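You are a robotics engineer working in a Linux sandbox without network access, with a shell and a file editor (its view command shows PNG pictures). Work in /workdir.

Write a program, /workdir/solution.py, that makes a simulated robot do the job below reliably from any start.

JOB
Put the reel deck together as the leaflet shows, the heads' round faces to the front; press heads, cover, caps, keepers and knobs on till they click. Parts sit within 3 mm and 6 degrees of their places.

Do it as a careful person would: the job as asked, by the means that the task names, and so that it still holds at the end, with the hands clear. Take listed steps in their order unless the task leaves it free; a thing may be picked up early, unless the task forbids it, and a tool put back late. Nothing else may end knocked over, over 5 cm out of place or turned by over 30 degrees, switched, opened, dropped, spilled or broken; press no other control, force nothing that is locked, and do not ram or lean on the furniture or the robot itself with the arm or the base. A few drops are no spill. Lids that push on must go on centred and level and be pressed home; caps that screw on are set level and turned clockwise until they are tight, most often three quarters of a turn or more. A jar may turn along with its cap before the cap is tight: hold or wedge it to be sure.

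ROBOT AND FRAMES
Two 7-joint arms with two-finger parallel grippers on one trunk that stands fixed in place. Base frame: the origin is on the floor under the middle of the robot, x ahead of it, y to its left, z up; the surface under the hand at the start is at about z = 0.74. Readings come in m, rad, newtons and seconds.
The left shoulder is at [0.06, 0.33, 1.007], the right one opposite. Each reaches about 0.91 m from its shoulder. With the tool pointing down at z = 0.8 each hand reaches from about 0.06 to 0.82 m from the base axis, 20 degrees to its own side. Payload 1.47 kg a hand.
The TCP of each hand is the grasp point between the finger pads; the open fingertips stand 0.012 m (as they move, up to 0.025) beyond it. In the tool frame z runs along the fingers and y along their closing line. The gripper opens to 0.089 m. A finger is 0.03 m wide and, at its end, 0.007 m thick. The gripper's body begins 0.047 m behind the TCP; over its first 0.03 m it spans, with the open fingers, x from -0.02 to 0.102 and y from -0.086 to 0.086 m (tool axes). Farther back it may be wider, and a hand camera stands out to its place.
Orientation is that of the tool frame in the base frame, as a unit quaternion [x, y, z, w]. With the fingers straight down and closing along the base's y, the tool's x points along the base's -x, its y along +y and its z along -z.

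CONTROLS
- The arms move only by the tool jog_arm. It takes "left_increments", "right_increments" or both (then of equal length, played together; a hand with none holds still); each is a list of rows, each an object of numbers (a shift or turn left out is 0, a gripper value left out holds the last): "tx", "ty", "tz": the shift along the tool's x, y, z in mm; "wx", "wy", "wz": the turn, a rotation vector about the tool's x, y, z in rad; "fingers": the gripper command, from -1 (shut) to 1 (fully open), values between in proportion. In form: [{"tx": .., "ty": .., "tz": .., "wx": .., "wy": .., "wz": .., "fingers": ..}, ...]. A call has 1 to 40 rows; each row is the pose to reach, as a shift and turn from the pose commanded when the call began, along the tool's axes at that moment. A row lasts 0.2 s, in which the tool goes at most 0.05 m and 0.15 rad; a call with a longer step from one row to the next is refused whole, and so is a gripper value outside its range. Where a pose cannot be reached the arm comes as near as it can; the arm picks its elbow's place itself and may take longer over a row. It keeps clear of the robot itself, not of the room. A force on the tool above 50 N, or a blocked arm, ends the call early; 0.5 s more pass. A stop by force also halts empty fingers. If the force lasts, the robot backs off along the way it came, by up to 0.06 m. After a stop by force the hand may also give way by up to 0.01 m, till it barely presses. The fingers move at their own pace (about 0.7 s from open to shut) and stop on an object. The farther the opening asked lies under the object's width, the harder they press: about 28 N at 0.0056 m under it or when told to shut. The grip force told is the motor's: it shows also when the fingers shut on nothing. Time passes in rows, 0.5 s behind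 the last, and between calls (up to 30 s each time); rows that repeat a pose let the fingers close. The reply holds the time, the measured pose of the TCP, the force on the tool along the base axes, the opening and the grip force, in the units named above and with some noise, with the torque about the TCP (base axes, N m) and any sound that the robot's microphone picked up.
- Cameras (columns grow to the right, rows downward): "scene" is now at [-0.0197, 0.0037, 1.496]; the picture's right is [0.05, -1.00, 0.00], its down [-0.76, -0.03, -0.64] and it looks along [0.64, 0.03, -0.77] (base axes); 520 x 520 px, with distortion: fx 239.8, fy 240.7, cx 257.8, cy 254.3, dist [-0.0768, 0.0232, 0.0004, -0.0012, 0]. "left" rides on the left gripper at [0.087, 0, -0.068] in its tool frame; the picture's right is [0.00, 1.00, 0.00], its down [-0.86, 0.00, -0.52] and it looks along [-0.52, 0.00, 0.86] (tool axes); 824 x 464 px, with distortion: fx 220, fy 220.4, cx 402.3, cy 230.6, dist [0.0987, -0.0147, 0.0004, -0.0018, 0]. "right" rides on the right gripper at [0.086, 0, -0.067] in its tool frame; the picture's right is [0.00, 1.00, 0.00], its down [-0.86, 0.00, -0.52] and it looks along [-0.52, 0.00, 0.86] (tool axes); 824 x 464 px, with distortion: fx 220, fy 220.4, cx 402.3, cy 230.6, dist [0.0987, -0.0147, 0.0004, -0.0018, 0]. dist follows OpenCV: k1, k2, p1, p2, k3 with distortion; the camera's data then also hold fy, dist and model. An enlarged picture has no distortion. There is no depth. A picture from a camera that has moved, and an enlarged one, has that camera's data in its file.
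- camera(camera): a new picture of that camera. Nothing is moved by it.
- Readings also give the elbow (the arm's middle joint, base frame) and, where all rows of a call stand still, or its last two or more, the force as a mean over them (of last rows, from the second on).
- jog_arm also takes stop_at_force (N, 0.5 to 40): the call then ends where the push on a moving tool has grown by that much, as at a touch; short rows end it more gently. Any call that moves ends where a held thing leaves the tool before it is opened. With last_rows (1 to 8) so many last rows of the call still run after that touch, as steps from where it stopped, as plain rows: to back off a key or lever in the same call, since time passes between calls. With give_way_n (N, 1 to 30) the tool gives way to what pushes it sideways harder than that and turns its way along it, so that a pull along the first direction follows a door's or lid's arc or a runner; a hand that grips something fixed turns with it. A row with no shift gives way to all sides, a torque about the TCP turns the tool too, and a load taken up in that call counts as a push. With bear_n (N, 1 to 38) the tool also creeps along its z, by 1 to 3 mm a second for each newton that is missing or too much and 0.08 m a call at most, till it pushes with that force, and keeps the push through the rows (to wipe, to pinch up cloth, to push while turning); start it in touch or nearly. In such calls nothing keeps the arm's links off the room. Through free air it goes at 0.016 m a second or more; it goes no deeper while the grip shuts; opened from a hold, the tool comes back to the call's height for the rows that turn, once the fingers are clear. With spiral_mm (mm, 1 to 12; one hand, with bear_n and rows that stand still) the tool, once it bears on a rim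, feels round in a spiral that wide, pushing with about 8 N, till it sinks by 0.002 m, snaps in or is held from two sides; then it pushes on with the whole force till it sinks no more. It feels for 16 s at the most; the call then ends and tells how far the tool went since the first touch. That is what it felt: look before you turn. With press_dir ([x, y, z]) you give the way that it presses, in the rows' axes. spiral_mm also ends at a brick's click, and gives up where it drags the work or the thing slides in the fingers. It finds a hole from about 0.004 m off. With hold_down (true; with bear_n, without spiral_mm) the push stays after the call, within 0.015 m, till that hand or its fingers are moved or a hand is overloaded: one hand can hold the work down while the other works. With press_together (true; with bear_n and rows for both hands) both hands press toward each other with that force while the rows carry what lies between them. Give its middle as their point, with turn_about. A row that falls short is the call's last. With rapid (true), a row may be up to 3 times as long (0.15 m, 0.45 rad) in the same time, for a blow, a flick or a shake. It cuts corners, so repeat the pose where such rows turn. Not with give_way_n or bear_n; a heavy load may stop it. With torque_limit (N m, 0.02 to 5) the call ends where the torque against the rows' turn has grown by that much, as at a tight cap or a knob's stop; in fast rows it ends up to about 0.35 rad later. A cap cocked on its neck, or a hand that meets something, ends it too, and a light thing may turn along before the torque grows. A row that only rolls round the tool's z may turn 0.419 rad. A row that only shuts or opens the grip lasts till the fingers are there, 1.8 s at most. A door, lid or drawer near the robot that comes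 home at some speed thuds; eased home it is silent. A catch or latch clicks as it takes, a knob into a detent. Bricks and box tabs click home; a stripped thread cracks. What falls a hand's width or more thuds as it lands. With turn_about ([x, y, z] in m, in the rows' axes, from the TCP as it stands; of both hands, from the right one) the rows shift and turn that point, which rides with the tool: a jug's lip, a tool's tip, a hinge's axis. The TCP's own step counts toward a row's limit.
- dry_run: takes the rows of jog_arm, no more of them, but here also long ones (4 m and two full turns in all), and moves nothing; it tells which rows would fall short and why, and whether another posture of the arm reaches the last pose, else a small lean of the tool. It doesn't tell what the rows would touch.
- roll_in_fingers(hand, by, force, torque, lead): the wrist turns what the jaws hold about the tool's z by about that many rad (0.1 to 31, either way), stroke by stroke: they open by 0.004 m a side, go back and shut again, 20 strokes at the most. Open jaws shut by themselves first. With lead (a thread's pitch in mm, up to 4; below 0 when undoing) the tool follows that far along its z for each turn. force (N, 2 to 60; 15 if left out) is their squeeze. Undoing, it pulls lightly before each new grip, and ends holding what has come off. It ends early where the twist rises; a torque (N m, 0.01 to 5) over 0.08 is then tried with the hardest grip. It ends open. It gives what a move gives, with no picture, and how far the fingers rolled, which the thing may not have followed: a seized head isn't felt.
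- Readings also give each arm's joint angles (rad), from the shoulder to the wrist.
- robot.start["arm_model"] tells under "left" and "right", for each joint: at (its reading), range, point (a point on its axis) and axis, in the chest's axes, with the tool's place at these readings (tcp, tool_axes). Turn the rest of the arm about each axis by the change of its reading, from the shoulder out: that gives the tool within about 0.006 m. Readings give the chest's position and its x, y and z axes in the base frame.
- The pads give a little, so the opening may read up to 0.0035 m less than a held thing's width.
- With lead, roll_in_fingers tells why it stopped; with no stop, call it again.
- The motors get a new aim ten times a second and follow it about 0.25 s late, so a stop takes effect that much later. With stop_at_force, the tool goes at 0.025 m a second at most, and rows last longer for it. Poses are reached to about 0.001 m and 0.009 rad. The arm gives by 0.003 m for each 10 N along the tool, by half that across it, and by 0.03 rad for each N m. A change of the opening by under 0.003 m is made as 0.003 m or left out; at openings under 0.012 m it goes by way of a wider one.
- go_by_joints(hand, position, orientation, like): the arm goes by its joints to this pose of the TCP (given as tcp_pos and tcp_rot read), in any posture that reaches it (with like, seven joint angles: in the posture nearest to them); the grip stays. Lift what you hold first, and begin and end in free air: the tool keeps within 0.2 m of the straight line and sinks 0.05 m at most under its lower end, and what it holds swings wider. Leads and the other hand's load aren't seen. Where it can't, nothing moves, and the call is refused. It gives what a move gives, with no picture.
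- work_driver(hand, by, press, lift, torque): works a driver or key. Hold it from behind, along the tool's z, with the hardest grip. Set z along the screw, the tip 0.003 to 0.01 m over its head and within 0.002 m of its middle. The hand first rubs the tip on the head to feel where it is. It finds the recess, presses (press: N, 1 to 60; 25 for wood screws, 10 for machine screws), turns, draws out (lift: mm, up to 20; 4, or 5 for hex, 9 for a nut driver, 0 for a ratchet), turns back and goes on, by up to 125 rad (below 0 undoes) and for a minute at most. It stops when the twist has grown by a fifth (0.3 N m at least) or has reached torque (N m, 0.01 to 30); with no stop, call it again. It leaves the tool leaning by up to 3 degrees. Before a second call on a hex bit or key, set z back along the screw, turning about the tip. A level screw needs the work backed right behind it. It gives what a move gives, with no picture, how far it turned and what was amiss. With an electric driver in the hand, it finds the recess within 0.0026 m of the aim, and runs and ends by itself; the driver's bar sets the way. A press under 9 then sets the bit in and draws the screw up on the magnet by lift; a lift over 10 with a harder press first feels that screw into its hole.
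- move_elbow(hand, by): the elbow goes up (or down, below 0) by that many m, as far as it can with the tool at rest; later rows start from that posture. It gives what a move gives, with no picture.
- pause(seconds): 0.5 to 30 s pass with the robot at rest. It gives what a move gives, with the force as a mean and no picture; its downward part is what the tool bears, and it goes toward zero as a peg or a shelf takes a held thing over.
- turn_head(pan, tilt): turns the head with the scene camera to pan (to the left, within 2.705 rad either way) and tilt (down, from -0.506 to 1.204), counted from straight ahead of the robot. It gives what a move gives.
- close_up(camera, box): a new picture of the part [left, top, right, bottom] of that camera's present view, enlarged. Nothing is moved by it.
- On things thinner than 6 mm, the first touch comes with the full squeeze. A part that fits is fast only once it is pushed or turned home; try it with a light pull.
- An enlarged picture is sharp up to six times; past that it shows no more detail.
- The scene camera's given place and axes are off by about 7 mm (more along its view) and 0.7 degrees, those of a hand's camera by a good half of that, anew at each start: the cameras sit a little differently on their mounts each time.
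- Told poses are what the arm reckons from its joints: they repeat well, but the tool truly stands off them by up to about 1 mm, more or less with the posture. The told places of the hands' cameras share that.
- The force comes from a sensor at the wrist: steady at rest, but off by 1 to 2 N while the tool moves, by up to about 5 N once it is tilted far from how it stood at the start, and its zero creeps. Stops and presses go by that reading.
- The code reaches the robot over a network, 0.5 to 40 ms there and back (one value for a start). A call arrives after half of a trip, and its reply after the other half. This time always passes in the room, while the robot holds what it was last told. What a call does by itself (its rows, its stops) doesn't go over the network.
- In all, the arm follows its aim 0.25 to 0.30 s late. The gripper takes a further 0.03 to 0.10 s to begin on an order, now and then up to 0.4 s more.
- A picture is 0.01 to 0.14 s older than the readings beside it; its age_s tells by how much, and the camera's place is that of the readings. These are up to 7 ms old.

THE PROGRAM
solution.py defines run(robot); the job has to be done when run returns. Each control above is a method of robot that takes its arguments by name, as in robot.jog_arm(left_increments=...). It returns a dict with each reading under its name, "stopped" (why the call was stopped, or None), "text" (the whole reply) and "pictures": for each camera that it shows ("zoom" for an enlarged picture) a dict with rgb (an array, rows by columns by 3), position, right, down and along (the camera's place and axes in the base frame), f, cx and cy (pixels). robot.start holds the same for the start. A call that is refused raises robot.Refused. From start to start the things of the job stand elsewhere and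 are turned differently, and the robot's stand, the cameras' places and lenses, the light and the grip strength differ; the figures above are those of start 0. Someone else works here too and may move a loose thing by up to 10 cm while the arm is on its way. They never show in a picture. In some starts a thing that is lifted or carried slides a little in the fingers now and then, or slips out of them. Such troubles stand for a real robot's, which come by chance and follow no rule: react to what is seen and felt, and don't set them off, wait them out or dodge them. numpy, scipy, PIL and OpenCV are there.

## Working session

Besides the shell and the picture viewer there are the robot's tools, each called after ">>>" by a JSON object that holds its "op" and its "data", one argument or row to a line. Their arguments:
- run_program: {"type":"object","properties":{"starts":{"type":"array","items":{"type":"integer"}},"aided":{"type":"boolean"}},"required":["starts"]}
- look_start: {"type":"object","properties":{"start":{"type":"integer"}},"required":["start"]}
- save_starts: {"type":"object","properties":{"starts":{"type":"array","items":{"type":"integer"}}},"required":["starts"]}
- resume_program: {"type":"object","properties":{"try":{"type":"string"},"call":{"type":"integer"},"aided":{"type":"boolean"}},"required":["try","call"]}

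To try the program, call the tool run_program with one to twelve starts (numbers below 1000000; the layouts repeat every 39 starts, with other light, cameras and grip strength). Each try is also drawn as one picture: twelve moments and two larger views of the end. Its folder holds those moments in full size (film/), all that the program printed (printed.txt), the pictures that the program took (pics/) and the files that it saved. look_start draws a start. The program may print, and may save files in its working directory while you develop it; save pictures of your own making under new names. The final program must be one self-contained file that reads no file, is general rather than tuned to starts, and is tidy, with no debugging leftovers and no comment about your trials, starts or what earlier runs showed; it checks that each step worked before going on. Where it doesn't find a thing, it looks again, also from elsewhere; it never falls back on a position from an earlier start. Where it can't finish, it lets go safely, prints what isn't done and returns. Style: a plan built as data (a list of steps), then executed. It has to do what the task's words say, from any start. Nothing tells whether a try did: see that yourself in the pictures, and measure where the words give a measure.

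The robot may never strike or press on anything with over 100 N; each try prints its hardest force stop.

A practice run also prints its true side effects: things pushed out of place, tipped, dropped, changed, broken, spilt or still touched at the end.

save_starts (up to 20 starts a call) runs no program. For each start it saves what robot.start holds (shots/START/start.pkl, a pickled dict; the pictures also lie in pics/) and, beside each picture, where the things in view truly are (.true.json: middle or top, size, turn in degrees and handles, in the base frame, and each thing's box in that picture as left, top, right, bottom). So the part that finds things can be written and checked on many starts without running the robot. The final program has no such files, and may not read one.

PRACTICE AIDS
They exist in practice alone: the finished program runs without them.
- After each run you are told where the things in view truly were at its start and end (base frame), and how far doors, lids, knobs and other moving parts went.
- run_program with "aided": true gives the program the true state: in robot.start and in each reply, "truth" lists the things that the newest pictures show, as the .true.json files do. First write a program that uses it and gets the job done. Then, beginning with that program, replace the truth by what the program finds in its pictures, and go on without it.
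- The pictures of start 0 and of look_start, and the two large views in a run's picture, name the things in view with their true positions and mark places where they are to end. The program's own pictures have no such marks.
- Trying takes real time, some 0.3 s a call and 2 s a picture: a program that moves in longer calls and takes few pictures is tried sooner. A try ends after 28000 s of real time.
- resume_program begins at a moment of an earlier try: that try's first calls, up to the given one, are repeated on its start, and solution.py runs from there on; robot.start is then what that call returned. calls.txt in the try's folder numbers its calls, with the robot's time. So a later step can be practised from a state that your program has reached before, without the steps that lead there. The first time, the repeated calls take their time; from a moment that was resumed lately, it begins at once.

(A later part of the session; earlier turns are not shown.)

```bash
cd /workdir; ls; wc -l src/*; cat build.sh
```

```text
__pycache__
ba.py
build.sh
cal0.pkl
cal1.pkl
cal10.pkl
cal2.pkl
cal3.pkl
dev
dig.py
e19.py
e19b.py
e20.py
e21.py
e22.py
ed.py
log.txt
m1.py
m2.py
m3.py
m4.py
m5.py
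mont.py
od.py
off.py
pics
pp.py
rr.py
runs
seg.py
shots
solution.py
sp.py
sp2.py
sp3.py
src
st.py
start0
t1.py
t10.py
t11.py
t12.py
t13.py
t14.py
t15.py
t16.py
t17.py
t18.py
t19.py
t2.py
t20.py
t21.py
t22.py
t23.py
t24.py
t25.py
t26.py
t27.py
t28.py
t29.py
t3.py
t4.py
t5.py
t6.py
t7.py
t8.py
t9.py
v
   89 src/00_head.py
  105 src/10_shapes.py
  194 src/20_fit.py
   90 src/30_parts.py
  259 src/40_arm.py
  395 src/50_bench.py
  198 src/60_plan.py
  543 src/70_work.py
 1873 total
#!/bin/bash
cd /workdir
if [ "$1" = final ]; then cat src/[0-9]*.py | grep -v '#D$' > solution.py; else cat src/[0-9]*.py dev/dbg.py ${1:+dev/$1.py} > solution.py; fi
python -c "import ast;ast.parse(open('solution.py').read())" && wc -l solution.py
```

```bash
cd /workdir; cat src/50_bench.py
```

```text
# ---------------------------------------------------------------- finding parts in pictures

class Thing:
    """A part at a pose, and how well the pictures bore that out."""

    def __init__(self, part, pose, score=1.):
        self.part, self.pose, self.score = part, pose, score

    @property
    def middle(self):
        return apply(self.pose, UP * self.part.height / 2)

    @property
    def tilt(self):
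        return min(angle(self.pose[:3, 2], UP * side) for side in ((1, -1) if self.part in REVERSIBLE else (1,)))

    @property
    def on_bevel(self):
        return self.part in HEADS and np.abs(self.pose[2, :2]).min() > 0.42

    def lookalikes(self):
        """The thing itself, and turned in the ways that are easily taken for it."""
        part = self.part
        spins = range(45, 360, 45) if self.tilt > 45 else range(90, 360, 90)
        turns = [turn(z=a) for a in spins if part in HEADS] + [turn(x=180)] * (part in (CAP, KEEPER, KNOB))
        return [self] + [Thing(part, self.pose @ shift(z=part.height / 2) @ T @ shift(z=-part.height / 2)) for T in turns]

    def overlaps(self, other):
        return np.linalg.norm((self.middle - other.middle)[:2]) < 0.4 * (self.part.width + other.part.width)


def rests(part):
    """The ways in which a part may stand, lean or lie, as turns."""
    if part.round:
        tilts = (0, 10, 22) if part in REELS else (0, 15, 30, 180) if part is PLATTER else (0, 30, 90, 150, 180)
        return [turn(z=a) @ turn(y=tilt) for tilt in tilts for a in range(0, 360, {0: 360, 90: 20}.get(tilt % 180, 45))]
    if part is COVER:
        return [turn(z=a) @ turn(y=tilt) for tilt in (0, 55, -55) for a in range(0, 180, 10 if tilt else 5)]
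    downs = [np.eye(4), turn(x=180)] + [turn(y=-90) @ turn(z=a) for a in HEAD_FLATS]
    return [turn(z=a) @ down for down in downs for a in range(0, 360, 15)]


def set_on(part, axes, point):
    """The pose with these axes whose middle is over a point and whose lowest spot is level with it."""
    middle = axes[:3, 2] * part.height / 2
    return placed(axes, point - [middle[0], middle[1], (part.shape.skin @ axes[2, :3]).min()])


def blobs(picture, part, scale):
    """Pixels at which a patch of the part's paints and size shows, the clearest first."""
    share = picture.paints({'hub'} if part in REELS else set(part.shape.paint) - {'any', 'brass'})
    sigma = 0.33 * scale * (60 if part is COVER else part.width)
    stands_out = cv2.GaussianBlur(share, (0, 0), sigma) - cv2.GaussianBlur(share, (0, 0), 2 * sigma)
    peak = stands_out == cv2.dilate(stands_out, np.ones((2 * int(sigma) + 3,) * 2, np.uint8))
    v, u = np.nonzero(peak & (stands_out > 0.1))
    return np.c_[u, v][np.argsort(-stands_out[v, u])]


def agreement(picture, part, pose):
    """How well a picture shows the part at a pose: its edges and paints, in the open, with no more of them around."""
    picture, shape = picture.coarse(pose[:3, 3], 0.4), part.shape
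    points = apply(pose, shape.point[shape.seen_edges(apply(inv(pose), picture.pose[:3, 3]))])
    corners = cv2.convexHull(np.float32(picture.project(points)))[:, 0]
    hull = np.concatenate([corners + t * (np.roll(corners, 1, 0) - corners) for t in (0, 0.33, 0.67)])
    ring = hull + unit(hull - hull.mean(0)) * 3.5 * picture.scale(pose[:3, 3])
    paints, counts = np.unique(shape.paint[shape.paint != 'any'], return_counts=True)
    spill = 0 if part in REELS else picture.at(picture.paint(paints[counts.argmax()]), ring).mean()
    return picture.match(shape, pose, samples=300)[0] * (1 - 0.4 * spill) * (0.7 + 0.3 * picture.shows(points).mean())


def rated(pictures, part, pose):
    thing = Thing(part, pose, np.mean([agreement(picture, part, pose) for picture in pictures]))
    thing.score *= 1 if thing.tilt < 10 else 0.96
    return thing


def examine(picture, part, point, keep=4, spread_up=0.1):
    """The likeliest ways in which the part rests near a point of the ground, as far as one picture tells."""
    grain = 2.5 if part.shape.radius > 40 else 1.
    offsets = grid(30 if part is COVER else 5 + 0.15 * part.width, 1.4 * grain)
    poses = [set_on(part, axes, point) for axes in rests(part)]
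    found = [fit_pose([picture], part.shape, pose, np.array([2, 1.5, 1, 0.7]) * grain, (3, 3, spread_up, 12, 12, 12))[0]
             for score, pose in search(picture.coarse(point, grain), part.shape, poses, offsets, keep) if score > 0.35]
    return sorted((rated([picture], part, pose) for pose in found), key=lambda thing: -thing.score)


def in_fingers(picture, part, pose):
    """The pose of a held part that was last known at a pose; since then it may have slid down and tipped."""
    across, middle = picture.hand[:3, 1], apply(pose, UP * part.height / 2)
    down = unit(across[2] * across - UP)
    ways, reaches = np.array([down, np.cross(across, down), across]), (2, 1.5, 1, 0.6, 0.4, 0.4)

    def slid(x):
        return shift(*middle + x[:3] @ ways) @ turn(*x[3] * across) @ shift(*-middle) @ pose

    def oddness(x):
        return np.abs(x) @ (0.002, 0.02, 0, 0.004)

    rough, guesses = picture.coarse(middle, 0.7), []
    for tipped in np.arange(-4, 5) * min(6, 150 / part.shape.radius):
        slides = np.array(list(product(range(-3, 21), range(-7, 8), [0.], [tipped])))
        scores = rough.match(part.shape, slid(slides[0] * (0, 0, 0, 1)), slides[:, :3] @ ways) - oddness(slides)
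        guesses.append((scores.max(), slides[scores.argmax()]))
    finds = [(fit_pose([picture], part.shape, pose, reaches, (2, 2, 0.15, 0.8, 0.8, 2))[0], 0.08)]
    for _, guess in sorted(guesses, key=lambda guess: -guess[0])[:3]:
        change, _ = fit(lambda x: [(picture, picture.pose, part.shape, slid(guess + x))], (2, 0.6, 0.7, 2), reaches)
        finds.append((slid(guess + change), -oddness(guess + change)))
    gains = [agreement(picture, part, T) + bonus for T, bonus in finds]  #D
    log('load', *['%.2f%s%d' % (g, (apply(T, UP * part.height / 2) - middle).round(1).tolist(), turn_of(T @ inv(pose)) @ across) for g, (T, _) in zip(gains, finds)], 'SLID' * int(np.argmax(gains) > 0))  #D
    return max(finds, key=lambda find: agreement(picture, part, find[0]) + find[1])[0]


def plate_colour(pictures, deck):
    spots = apply(deck, grid(95, 10))
    return np.median(np.concatenate([p.read(p.rgb, spots[p.shows(spots)]) for p in pictures]), axis=0)


def find_deck(picture):
    """The deck's pose in a wide picture of the table, or None."""
    pixels = picture.rgb.reshape(-1, 3)
    picture.white = np.float32(np.median(pixels[pixels.min(1) >= np.percentile(pixels.min(1), 90)], axis=0))
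    middle = np.array([650, 0, DECK_TOP])
    poses = [shift(*middle) @ turn(z=a) for a in range(0, 180, 4)]
    _, case = search(picture.coarse(middle, 5), CASE, poses, grid(240, 6))[0]
    case, _ = fit_pose([picture], CASE, case, (8, 6, 4, 3, 2), (10, 10, 0.1, 0.1, 0.1, 5))
    ways = [fit_pose([picture], DECK, case @ turn(z=a), (4, 3, 2, 2), (5, 5, 0.1, 0.1, 0.1, 2))[0] for a in (0, 180)]
    scores = [picture.match(DECK, pose, samples=600)[0] for pose in ways]
    return ways[np.argmax(scores)] if max(scores) > 0.42 else None


def seek_deck(picture, deck):
    """Where a picture shows the deck that was expected near a pose."""
    ray = deck[:3, 3] - picture.pose[:3, 3]
    poses = [shift(*farther * ray) @ deck @ turn(z=a) for farther in np.linspace(-0.1, 0.1, 11) for a in (-2, 0, 2)]
    return search(picture.coarse(deck[:3, 3], 2), DECK, poses, grid(60, 2), samples=150)[0][1]


def align(pictures, deck, fix, sigma):
    """The camera's pose in its told one and the deck's pose that suit all the views, and how well they do."""
    def misses(x):
        views = [picture.pixels(apply(inv(picture.told @ moved(fix, x)) @ moved(deck, x[6:]), marks))
                 for picture in pictures]
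        return np.r_[x / sigma, ((np.array(views) - goals) / scales[:, None, None]).ravel() / 2]

    x, marks = np.zeros(12), np.array(list(product((-90, 0, 60), (-120, 0, 120), (0, 30))))
    scales = np.array([picture.scale(deck[:3, 3]) for picture in pictures])
    poses = [seek_deck(picture, deck) for picture in pictures]
    for reach in (4, 4, 3, 2):
        reaches, play = np.geomspace(reach, 0.5, 8), np.repeat([reach, reach / 4], 3)
        poses, supports = zip(*[fit_pose([picture], DECK, pose, reaches, play) for picture, pose in zip(pictures, poses)])
        goals = [picture.project(apply(pose, marks)) for picture, pose in zip(pictures, poses)]
        x = least_squares(misses, x, loss='cauchy' if x.any() else 'soft_l1').x
        for picture in pictures:
            picture.pose = picture.told @ moved(fix, x)
        poses = [moved(deck, x[6:])] * len(pictures)
    log('cal', pictures[0].camera.name, x, np.array(supports), 2 * misses(x)[12:].std())  #D
    return moved(fix, x), moved(deck, x[6:]), np.mean(supports)


# ---------------------------------------------------------------- the bench

ORIGIN = shift(600, 0, DECK_TOP)


class Relief:
    """Heights over the table, on a grid."""
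    CELL, CORNER, SIZE = 1.5, np.float32([150, -900]), (640, 1200)

    def __init__(self, z=TABLE):
        self.z = np.full(self.SIZE, z, np.float32)

    def cells(self, points):
        return np.clip((points[..., :2] - self.CORNER) / self.CELL + 0.5, 0, np.float32(self.SIZE) - 1).astype(np.int32)

    def points(self, mask, z):
        return np.c_[np.argwhere(mask) * self.CELL + self.CORNER, np.full(np.count_nonzero(mask), z)]

    def at(self, points):
        cells = self.cells(points)
        return self.z[cells[..., 0], cells[..., 1]]

    def add(self, points):
        """Raises the ground under the hull of the points to the highest of them."""
        cells = self.cells(points)
        (a, b), (c, d) = cells.min(0), cells.max(0) + 1
        block = np.zeros((c - a, d - b), np.float32)
        hull = cv2.convexHull((cells - (a, b))[:, ::-1].astype(np.int32))
        cv2.fillConvexPoly(block, hull, float(points[:, 2].max()))
        self.z[a:c, b:d] = np.maximum(self.z[a:c, b:d], block)
        return self

    def grown(self, margin):
        size = 2 * int(round(margin / self.CELL)) + 1
        return Relief(cv2.dilate(self.z, cv2.getStructuringElement(cv2.MORPH_ELLIPSE, (size, size))))

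    def under(self, poses, points):
        """For each pose, how far the lowest of the points that ride on it stays over the ground."""
        poses, points = np.float32(poses), np.float32(points)
        return np.concatenate([np.zeros(0)] + [
            (world[..., 2] - self.at(world)).min(1) for some in np.array_split(poses, 1 + len(poses) // 500)
            for world in [points @ some[:, :3, :3].transpose(0, 2, 1) + some[:, None, :3, 3]]])


def level_patch(length, width, at):
    """The cells of an oblong on the table."""
    return Relief(0).add(np.c_[oblong(length, width, at[:2]), np.ones(4)]).z > 0


@cache
def deck_tops(steps):
    """The heights of a deck that stands at ORIGIN, with the parts of these steps on it and without its pins."""
    relief = Relief()
    for shape, seat in [(CASE, (0, 0, 0))] + [(step.part.shape, step.seat) for step in steps]:
        for solid in shape.solids:
            relief.add(apply(ORIGIN, solid + seat))
    return relief


class Bench:
    """What is known of the table: the deck, the trays, the leaflet, and the loose and the mounted parts."""
    FRONT, BACK, SIDE = -212, 300, 600

    def __init__(self, deck):
        self.deck, self.loose, self.done, self.doubted = deck, [], [], []
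        self.ground, self.rails = Relief(), Relief()
        self.middle = np.r_[deck[:2, 3] - [30, 0], TRAY]
        self.leaflet = shift(*self.middle + [205, 0, TABLE - TRAY]) @ turn(y=-74)
        self.tiles = self.middle + [(x, y, 0) for y in (460, 230, 0, -230, -460) for x in (-85, 150)]

    def mounted(self, deck):
        return [(step.part.shape, deck @ shift(*step.seat)) for step in self.done]

    def known(self, but=None):
        """The deck and all parts but one, as (shape, pose)."""
        return ([(CASE, self.deck), (DECK, self.deck)] + self.mounted(self.deck)
                + [(thing.part.shape, thing.pose) for thing in self.loose if thing is not but])

    def relief(self, but=None):
        relief = Relief(np.maximum(self.ground.z, self.rails.z))
        for shape, pose in self.known(but):
            for solid in shape.solids:
                relief.add(apply(pose, solid))
        for rise in range(0, 306, 25):
            edge = apply(self.leaflet, [(rise, -204, 8), (rise, 204, 8)])
            relief.add(np.r_[edge, edge + [200, 0, 25]])
        return relief

    def on_deck(self, points):
        return (np.abs(apply(inv(self.deck), points)[..., :2]) < (110, 150)).all(-1)

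    def floor(self, points):
        """The height of the table, tray, plate or broad mounted part under points."""
        wanted = [step.part for step in PLAN[len(self.done):]]
        tops = deck_tops(tuple(step for step in self.done if step.part.shape.radius > 25 and step.part not in wanted))
        return np.maximum(self.ground.at(points), tops.at(apply(ORIGIN @ inv(self.deck), points)))

    def foot(self, thing):
        return np.r_[thing.middle[:2], self.floor(thing.middle)]

    def painted(self, picture, paint, mask, z):
        """In which cells of a mask a paint shows at a height, and which cells the picture shows at all."""
        points = self.ground.points(mask, z)
        there, seen = np.zeros((2, *Relief.SIZE), np.uint8)
        seen[mask] = picture.shows(points)
        there[mask] = picture.read(picture.paint(paint), points) > 0.5
        return cv2.morphologyEx(there & seen, cv2.MORPH_OPEN, np.ones((3, 3))), seen > 0

    def find_furniture(self, wide, pictures):
        """Enters the trays by their red mats, and the leaflet that stands behind them."""
        mats = np.max([self.painted(picture, 'mat', level_patch(240, 280, tile), TRAY)[0]
                       for picture, tile in zip(pictures, self.tiles)], axis=0)
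        _, label, stats, _ = cv2.connectedComponentsWithStats(mats)
        self.ground, trays = Relief(), []
        for k in 1 + np.argsort(-stats[1:, cv2.CC_STAT_AREA])[:2]:
            middle, size, slant = cv2.minAreaRect(np.float32(self.ground.points(label == k, 0)[:, :2]))
            trays.append(np.c_[cv2.boxPoints((middle, np.add(size, 12), slant)), [TRAY] * 4])
            self.ground.add(trays[-1])
        if len(trays) == 2:
            self.middle = np.mean(trays, axis=(0, 1))
        foot = self.middle + [205, 0, TABLE - TRAY]
        poses = [shift(*foot) @ turn(z=a) @ turn(y=-74) for a in range(-6, 7, 2)]
        rough = wide.behind([(CASE, self.deck)], foot, 400).coarse(foot, 3)
        _, self.leaflet = search(rough, LEAFLET, poses, grid(70, 3) * [0.15, 1, 0])[0]

    def find_rails(self, picture, centre, size):
        """Enters the wooden rails that a picture shows on the trays."""
        inside = (cv2.erode(self.ground.z, np.ones((19, 19))) > TABLE) & level_patch(size, size, centre)
        there, seen = self.painted(picture.behind(self.known(), centre, size), 'wood', inside, TRAY + 10)
        self.rails.z[seen] = np.where(there[seen], TRAY + 10, TABLE)

    def spots(self, picture, part, centre, radius, known):
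        """Points of the ground near a centre on which the part may lie, by the patches of its paints."""
        rough = picture.behind(known, centre, radius).coarse(centre, 1.5)
        pixels, rise = blobs(rough, part, rough.scale(centre))[:40], 0.6 * part.height
        points = rough.on_level(pixels, TRAY + rise)
        points = np.where(self.ground.at(points)[:, None] < TRAY, rough.on_level(pixels, TABLE + rise), points)
        levels = np.unique(np.maximum(self.floor(self.deck[:3, 3] + grid(150, 5)), DECK_TOP))
        points = np.stack([points] + [rough.on_level(pixels, level + rise) for level in levels], 1).reshape(-1, 3)
        points = points[np.abs(self.floor(points) + rise - points[:, 2] - 4.5) < 5.5]
        x, y, _ = (points - self.middle).T
        along, across, off = apply(inv(self.leaflet), points).T
        on_table = (x > self.FRONT) & (x < self.BACK) & (np.abs(y) < self.SIDE) & ((np.abs(across) > 208) | (off > 6))
        near = np.linalg.norm((points - centre)[:, :2], axis=1) < radius
        return points[near & on_table & rough.shows(points)] - UP * rise

    def survey(self, pictures, centres, wanted):
        """Finds the wanted parts anew in pictures around these centres: the large ones first, then the small."""
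        former, self.loose = self.loose, []
        for large in (True, False):
            parts = [part for part in wanted if (part.shape.radius > 25) == large]
            known, finds = self.known(), []
            for (k, picture), part in product(enumerate(pictures), [part for part in KIT if part in parts]):
                points = np.array([self.foot(thing) for thing in former if thing.part is part]).reshape(-1, 3)
                points = np.r_[points, self.spots(picture, part, centres[k], 230, known)]
                far = np.linalg.norm(points[:, None, :2] - centres[:, :2], axis=2)
                for point in points[far[:, k] < far.min(1) + 20][:10]:
                    finds += examine(picture.behind(known, point, part.shape.radius), part, point, 3)[:1]
            self.loose += self.assign(finds, parts)

    def assign(self, finds, parts):
        """Shares the finds out among the parts, at most one to a place."""
        taken = Relief()
        for thing in self.loose:
            taken.add(apply(thing.pose, thing.part.shape.point))
        for thing in finds:
            thing.score -= 0.1 * self.on_deck(thing.middle) + 0.25 * (taken.at(thing.middle) > TABLE)
            thing.score -= 0.15 * sum(other.part is thing.part and other.overlaps(thing) for other in self.doubted)
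        places = []
        for thing in sorted(finds, key=lambda thing: -thing.score):
            place = next((place for place in places if place[0].overlaps(thing)), None)
            if place:
                place.append(thing)
            else:
                places.append([thing])
        table = [[next((thing for thing in place if thing.part is part), None) for part in parts] for place in places]
        gain = [max(thing.score - 0.38, 0) if thing else 0 for row in table for thing in row]
        gain = np.reshape(gain, (len(places), len(parts)))
        return [table[i][j] for i, j in zip(*linear_sum_assignment(gain, maximize=True)) if gain[i, j] > 0]

    def recognise(self, picture, thing, guess, radius):
        """The likeliest poses of a loose part in a close picture of where it is guessed to be."""
        part, known = thing.part, self.known(but=thing)
        points = [self.foot(guess), *self.spots(picture, part, guess.middle, radius, known)[:3]]
        finds = [find for point in points
                 for find in examine(picture.behind(known, point, part.shape.radius), part, point, 6, 4)]
        finds.sort(key=lambda find: 0.001 * np.linalg.norm(find.middle - guess.middle) - find.score)
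        return [find for find in finds if find.overlaps(finds[0])][:6]

    def sound(self, first, second, thing, guess):
        """The guess, moved along the line of sight of the first picture to where the second one shows it."""
        ray = unit(first.pose[:3, 3] - guess.middle)
        rough = second.behind(self.known(but=thing), guess.middle, 60).coarse(guess.middle, 1)
        steps = np.arange(-6, 25.)
        scores = rough.match(guess.part.shape, guess.pose, steps[:, None] * ray) - 0.004 * np.abs(steps)
        return Thing(guess.part, shift(*steps[scores.argmax()] * ray) @ guess.pose, guess.score)

    def refine(self, pictures, thing, guesses):
        """The best of the guesses at a loose part, once fitted to all the pictures."""
        part, finds = thing.part, []
        for picture in pictures:
            picture.behind(self.known(but=thing), guesses[0].middle, part.shape.radius)
        for guess in guesses[0].lookalikes() + guesses[1:]:
            pose, support = fit_pose(pictures, part.shape, guess.pose, (3, 2, 1.5, 1, 0.6, 0.4, 0.4), (4, 4, 5, 12, 12, 12))
            finds.append((rated(pictures, part, pose), support))
        return max(finds, key=lambda find: find[0].score + 0.6 * find[1])[0]

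    def on_flat(self, thing):
        """Whether there is no step in the ground under a thing's foot or right beside it."""
        skin = apply(thing.pose, thing.part.shape.skin)
        heights = self.floor(skin[skin[:, 2] < skin[:, 2].min() + 11, None] + grid(4, 4))
        return heights.min() == heights.max() < DECK_TOP

    def levelled(self, thing):
        """The thing set square on the ground, if it nearly is so."""
        part, pose = thing.part, thing.pose
        axes = [UP, -UP] + [turn(z=a)[:3, 0] for a in HEAD_FLATS if part in HEADS]
        axis = max((pose[:3, :3] @ axis for axis in axes), key=lambda axis: axis[2])
        if angle(axis, UP) < (7 if self.on_flat(thing) else 2.5):
            pose = placed(swing(axis, UP) @ pose, thing.middle) @ shift(z=-part.height / 2)
        afloat = apply(pose, part.shape.skin)[:, 2].min() - self.floor(thing.middle)
        if -3 < afloat < (0 if part in HEADS and thing.tilt < 45 else 3):
            pose = shift(z=-afloat) @ pose
        return Thing(part, pose, thing.score)

    def update_near(self, picture, thing, radius):
        """Enters more exactly what a close picture shows around a thing."""
        for other in self.loose:
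            if other is not thing and picture.shows(other.middle[None], 30)[0]:
                picture.behind(self.known(but=other), other.middle, other.part.shape.radius)
                finds = examine(picture, other.part, self.foot(other), 3, 2)
                if finds and finds[0].score > 0.55:
                    other.pose = self.levelled(finds[0]).pose
        self.find_rails(picture, thing.middle, 2 * radius)
```

```bash
cd /workdir; sed -n 1,290p src/70_work.py
```

```text
# ---------------------------------------------------------------- doing the job

class Cornered(Setback):
    """The hands cannot get at a part."""


class Mover:
    """Takes the hands about over the bench; `load` is the part in the hand, at its pose in the tool's frame."""
    HOVER = 19

    def __init__(self, rig):
        self.rig, self.arms, self.bench, self.load = rig, rig.arms, None, None

    def bulk(self, arm):
        """Points on the hand and on its load."""
        finger, body = hand_points(10 * int(arm.width / 10))
        points = [finger[::3], body]
        if self.load:
            points.append(apply(self.load.pose, self.load.part.shape.skin[::3]))
        return np.concatenate(points)

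    def park(self, arm):
        if not arm.parked:
            self.cross(arm, arm.home)

    def travel(self, arm, goal, width=None):
        for other in self.arms:
            if other is not arm:
                self.park(other)
        if not (self.load and self.carry(arm, goal)):
            self.cross(arm, goal, width)

    def carry(self, arm, goal):
        """Takes the load gently and low over the bench, where a fall would do no harm; tells whether it could."""
        chain, start, relief = arm.chain, arm.aim, self.bench.relief().grown(12)
        relief.z = np.maximum(relief.z, TRAY + 13)
        (last,), (strain,) = chain.solve(goal)
        count = 2 + int(max(apart(start, goal)[0] / 20, np.degrees(np.abs(last - arm.joints).max()) / 6.5))
        postures = np.linspace(arm.joints, last, count)
        way = chain.forward(postures)[0]
        way[:, :3, 3] = np.linspace(start, goal, count)[:, :3, 3]
        heights = maximum_filter1d(way[:, 2, 3] + self.HOVER - relief.under(way, self.bulk(arm)), 3)
        way[:, 2, 3] = np.minimum(np.maximum.accumulate(heights), np.maximum.accumulate(heights[::-1])[::-1])
        strains = chain.strain(*chain.refine(way, postures, 12))
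        log('carry', count, way[:, 2, 3].round(), strains.max())  #D
        if max(strain, strains.max()) > 6:
            return False
        arm.jog(*way, goal, step=25)
        return arm.is_at(goal, 6)

    def cross(self, arm, goal, width=None):
        """Goes straight to a near pose, and else up, across by the joints at the lowest safe height, and down."""
        chain, start, points, relief = arm.chain, arm.aim, self.bulk(arm), self.bench.relief().grown(10)
        (last,), (strain,) = chain.solve(goal)
        if not np.isfinite(strain):
            raise Setback(f'the {arm.side} arm cannot reach where it should go')
        far, turned_by = apart(start, goal)
        if far < 130 and turned_by < 40 and np.abs(last - arm.joints).max() < 1:
            if relief.under(between(start, goal, 8), points).min() > 4:
                return arm.jog(goal, width=width)
        up, over = (shift(z=max(0, 8 - relief.under([T], points)[0])) @ T for T in (start, goal))
        for back, level in product((0, 70, 140), np.arange(min(up[2, 3], over[2, 3]), 1130, 15)):
            leave, arrive = (shift(-back, 0, max(0, level - T[2, 3])) @ T for T in (up, over))
            if relief.under(between(up, leave, 6) + between(over, arrive, 6), points).min() < 6:
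                continue
            ends, miss = chain.refine(np.array([leave, arrive]), [arm.joints, last])
            if miss.max() < 1 and ends[:, 3].min() > 0.5:
                if relief.under(chain.forward(np.linspace(*ends, 25))[0], points).min() > 20:
                    if apart(start, leave)[0] > 1 or width:
                        arm.jog(up, leave, width=width)
                    arm.swing_to(ends[1])
                    return arm.jog(over, goal) if apart(arrive, goal)[0] > 1 else None
        raise Setback(f'the {arm.side} hand has no free way')

    def view(self, arm, points, distance, tilt=20, yaw=None, width=None):
        """A picture of the points by a hand's camera, from as near to this tilt and yaw as is free."""
        point, relief = np.mean(points, axis=0), self.bench.relief().grown(11)
        yaws, tilts = np.array(list(product(range(0, 360, 15), range(-20, 61, 10)))).T
        hands = np.array([arm.facing(point, distance, tool(*way)) for way in zip(yaws, tilts)])
        off_yaw = np.abs((yaws - (heading(arm.pose[:, 0]) if yaw is None else yaw) + 180) % 360 - 180)
        cost = arm.ease(hands, relief) + np.abs(tilts - tilt) / 20 + off_yaw / (300 if yaw is None else 30)
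        cost[relief.under(hands, self.bulk(arm)) < 25] = np.inf
        sight = point + np.linspace(0.2, 1, 20)[:, None] * ((hands @ arm.mount)[:, None, :3, 3] - point)
        cost += 3 * (sight[..., 2] < relief.at(sight)).any(1)
        if not np.isfinite(cost.min()):
            raise Setback(f'the {arm.side} hand cannot look there')
        self.travel(arm, hands[cost.argmin()], width)
        return arm.look(points)


class Scout(Mover):
    """Finds the deck and the parts, and learns how the cameras sit on their mounts."""
    HEAD_TURNS = ((0, 0.85), (0.25, 0.95), (-0.25, 0.95))
    DECK_VIEWS = ((100, 10), (50, 40), (-20, 25), (-90, 10), (-160, 5))

    def overview(self, points):
        return self.rig.scene.take(Camera.told(self.rig.scene.lens), points)

    def tile_views(self):
        return [self.overview(tile + np.c_[oblong(250, 290), np.zeros(4)]) for tile in self.bench.tiles]

    def see_deck(self):
        """A wide picture of the table, and the deck's pose in it."""
        for head in (None, *self.HEAD_TURNS):
            if head:
                self.rig.call('turn_head', pan=head[0], tilt=head[1])
                self.rig.scene.lens = self.rig.call('camera', camera='scene')['pictures']['scene']
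            wide = self.overview(np.c_[oblong(520, 760, (650, 0)), [DECK_TOP] * 4])
            deck = find_deck(wide)
            if deck is not None:
                return wide, deck
        raise Setback('the deck is not to be seen')

    def calibrate(self, arm):
        """Finds the deck in views from all round, and the first time also how the hand's camera sits."""
        deck, camera = self.bench.deck, arm.camera
        corners = apply(deck, np.c_[oblong(200, 290, (-15, 0)), np.zeros(4)])
        pictures = [self.view(arm, corners, 250, tilt, arm.sign * yaw) for yaw, tilt in self.DECK_VIEWS]
        if not camera.calibrated:
            camera.white = plate_colour(pictures, deck)
        for picture in pictures:
            picture.behind(self.bench.mounted(deck), deck[:3, 3], 200).white = np.float32(camera.white)
        deck = shift(*deck[:2, 3], DECK_TOP) @ turn(z=heading(deck[:, 0]))
        sigma = np.r_[np.repeat([6, 1], 3) * (0.01 if camera.calibrated else 1), 20, 20, 0.02, 0.03, 0.03, 2]
        fix, deck, support = align(pictures, deck, camera.fix, sigma)
        log('deck', pz(deck))  #D
        if support < 0.25:
            raise Setback(f'the {arm.side} camera does not make out the deck')
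        camera.fix, camera.calibrated, arm.deck, self.bench.deck = fix, True, deck, deck

    def prepare(self):
        for arm in self.arms:
            if self.bench:
                self.park(arm)
            else:
                arm.swing_to(arm.chain.solve(arm.home)[0][0])
        wide, deck = self.see_deck()
        self.bench, scene = Bench(deck), self.rig.scene
        scene.white = plate_colour([wide], deck)
        tiles = self.tile_views()
        self.bench.find_furniture(wide, tiles)
        for arm in self.arms:
            self.calibrate(arm)
        central, deck = [wide, *tiles[2:8]], self.bench.deck
        sigma = (7, 7, 10, 1, 1, 1)
        fix, _, _ = align([wide], deck, scene.fix, np.r_[sigma, [0.01] * 6])
        x, _ = fit(lambda x: [(picture, picture.told @ moved(fix, x), DECK, deck) for picture in central],
                   sigma, (3, 2, 1.5, 1, 1))
        log('scene', pz(moved(fix, x)), _)  #D
        scene.fix = moved(fix, x)
        for picture in (wide, *tiles):
            picture.pose = picture.told @ scene.fix
        self.bench.find_furniture(wide, tiles)
        self.survey(tiles)

    def survey(self, tiles=None):
        """Finds all parts that are not mounted yet with the scene camera."""
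        bench = self.bench
        if not tiles:
            for arm in self.arms:
                self.park(arm)
            tiles = self.tile_views()
            if any(arm.deck is None for arm in self.arms):
                with suppress(Setback):
                    deck = self.see_deck()[1]
                    bench.deck = deck @ turn(z=180 * (deck[:3, 0] @ bench.deck[:3, 0] < 0))
            for arm in self.arms:
                if arm.deck is None:
                    self.calibrate(arm)
        bench.survey(tiles, bench.tiles, [step.part for step in PLAN[len(bench.done):]])
        for picture, tile in zip(tiles, bench.tiles):
            bench.find_rails(picture, tile, 270)
        log('survey', pz(bench.deck), *['\n      %s %.2f t%d %s' % (t.part.name, t.score, t.tilt, t.middle.round()) for t in bench.loose])  #D

    def comb(self, part):
        """Looks for a part with the hands' cameras, which see where the scene camera doesn't."""
        bench, finds = self.bench, []
        for centre in bench.tiles:
            with suppress(Setback):
                picture = self.view(self.arms[int(centre[1] < 0)], around(centre, 150), 300)
                known = bench.known()
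                for point in bench.spots(picture, part, centre, 170, known)[:8]:
                    finds += examine(picture.behind(known, point, part.shape.radius), part, point)[:1]
        bench.loose += bench.assign(finds, [part])

    def locate(self, step):
        """The loose parts that would do for a step, the nearest first."""
        for look in (lambda: None, self.survey, lambda: self.comb(step.part)):
            look()
            things = [thing for thing in self.bench.loose if thing.part is step.part]
            if things:
                return sorted(things, key=lambda thing: np.linalg.norm(thing.middle - apply(self.bench.deck, step.seat)))
        raise Setback(f'no {step.part.name} is to be seen')

    def study(self, thing):
        """Looks at a loose part from close by and enters how it lies; gives the pictures."""
        bench, part = self.bench, thing.part
        side = thing.middle[1] - bench.middle[1] + sum(100 * arm.sign for arm in self.arms if not arm.parked)
        arm, radius = self.arms[int(side < 0)], max(70, part.shape.radius + 25)
        aim = thing
        for _ in range(2):
            pictures = [self.view(arm, around(aim.middle, radius), 120 + radius, width=part.width + 2 * GAP)]
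            guesses = [guess for guess in bench.recognise(pictures[0], thing, aim, radius) if guess.score > 0.45]
            log('guesses', *['%.2f/%d' % (g.score, g.tilt) for g in guesses])  #D
            if not guesses or np.linalg.norm(guesses[0].middle - aim.middle) < radius - part.shape.radius - 5:
                break
            aim = guesses[0]
        if guesses:
            first = guesses[0]
            if first.tilt > 7 or not bench.on_flat(first):
                end_on = heading(first.pose[:, 2]) if part in HEADS and first.tilt > 45 else None
                points = around(first.middle, part.shape.radius + 25)
                pictures.append(self.view(arm, points, 110 + radius, -10, end_on))
                if bench.on_deck(first.middle):
                    guesses = [bench.sound(*pictures, thing, guess) for guess in guesses]
            found = bench.refine(pictures, thing, guesses)
            rivals = [other for kind in (HEADS, REELS) if part in kind for other in kind]
            log('study', found.score, found.tilt, found.middle, found.middle - thing.middle, np.array([rated(pictures, r, found.pose).score for r in rivals]), truth(self.rig, part, found.pose))  #D
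            if found.score > max([0.5] + [rated(pictures, rival, found.pose).score - 0.03 for rival in rivals]):
                thing.pose, thing.score = bench.levelled(found).pose, found.score
                bench.update_near(pictures[0], thing, radius)
                return pictures
        bench.doubted.append(thing)
        raise Setback(f'the {part.name} is not where it was seen')


class Fitter(Scout):
    """Picks the parts up, turns them over where needed, and mounts them."""
    SETBACKS, STOPS, SPIRALS = 8, 12, (2.5, 3.5, 5)

    def __init__(self, rig):
        super().__init__(rig)
        self.move, self.grip, self.spot = None, 0., None

    def hand_at(self, pose, rise=0.):
        """The tool's pose that has the load so far over a pose."""
        return shift(z=rise) @ pose @ inv(self.load.pose)

    def height_over(self, pose):
        return (self.move.arm.pose - self.hand_at(pose))[2, 3]

    def holding(self):
        return self.load is not None and self.move.arm.width > 5

    def check_load(self):
        if abs(self.move.arm.width - self.grip) > 3:
            raise Setback(f'the {self.load.part.name} is no longer held as it was')

    def sticks(self, rise):
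        """Draws the load up with care; tells whether something held it back."""
        arm = self.move.arm
        arm.jog(shift(z=0.5) @ arm.pose)
        return arm.feel_to(shift(z=rise) @ arm.aim, 6, step=2)

    def is_caught(self):
        """Whether the load is held from both sides, as it is on a pin or in a socket."""
        arm, middle = self.move.arm, self.move.arm.aim
        for side in (1, -1):
            met = arm.feel_to(middle @ shift(y=4.5 * side), 4, step=0.75)
            arm.jog(middle)
            if not met:
                return False
        return True

    def approach(self, thing, choose, shake):
        """Brings a hand over a part, till a last look bears the chosen move out; gives it and the way out."""
        part, pictures = thing.part, self.study(thing)
        for _ in range(3):
            planner = partial(Planner, self.bench, self.arms, thing, shake)
            move = choose(planner(GAP)) or choose(planner(GAP / 2))
            if not move and part.shape.radius < 25:
                move = planner(GAP / 2, endwise=True).aside()
            if not move:
                dump(self.bench, thing)  #D
                raise Cornered(f'there is no way to take the {part.name} to its place')
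            arm, grasp = move.arm, move.start @ move.hold
            log('plan', arm.side, desc(grasp), '->', desc(move.end @ move.hold), 'hold', move.hold[:3, 3], 'lift', move.lift, move.mounts)  #D
            tips = apply(grasp, hand_points(part.width)[0])
            rise = apply(thing.pose, part.shape.skin)[:, 2].max() - tips[:, 2].min()
            back = unit(UP - grasp[2, 1] * grasp[:3, 1])
            self.travel(arm, shift(*back * (rise + 18)) @ grasp, move.opening)
            picture = arm.look(around(thing.middle, part.shape.radius + 12))
            pictures = [p for p in pictures if p.camera is arm.camera] + [picture]
            seen = self.bench.refine(pictures, thing, [Thing(part, move.start)])
            log('hover', rated([picture], part, seen.pose).score, seen.tilt, seen.middle - thing.middle, pz(self.bench.levelled(seen).pose @ inv(move.start))[3:])  #D
            if rated([picture], part, seen.pose).score < 0.3:
                pictures = self.study(thing)
                continue
```

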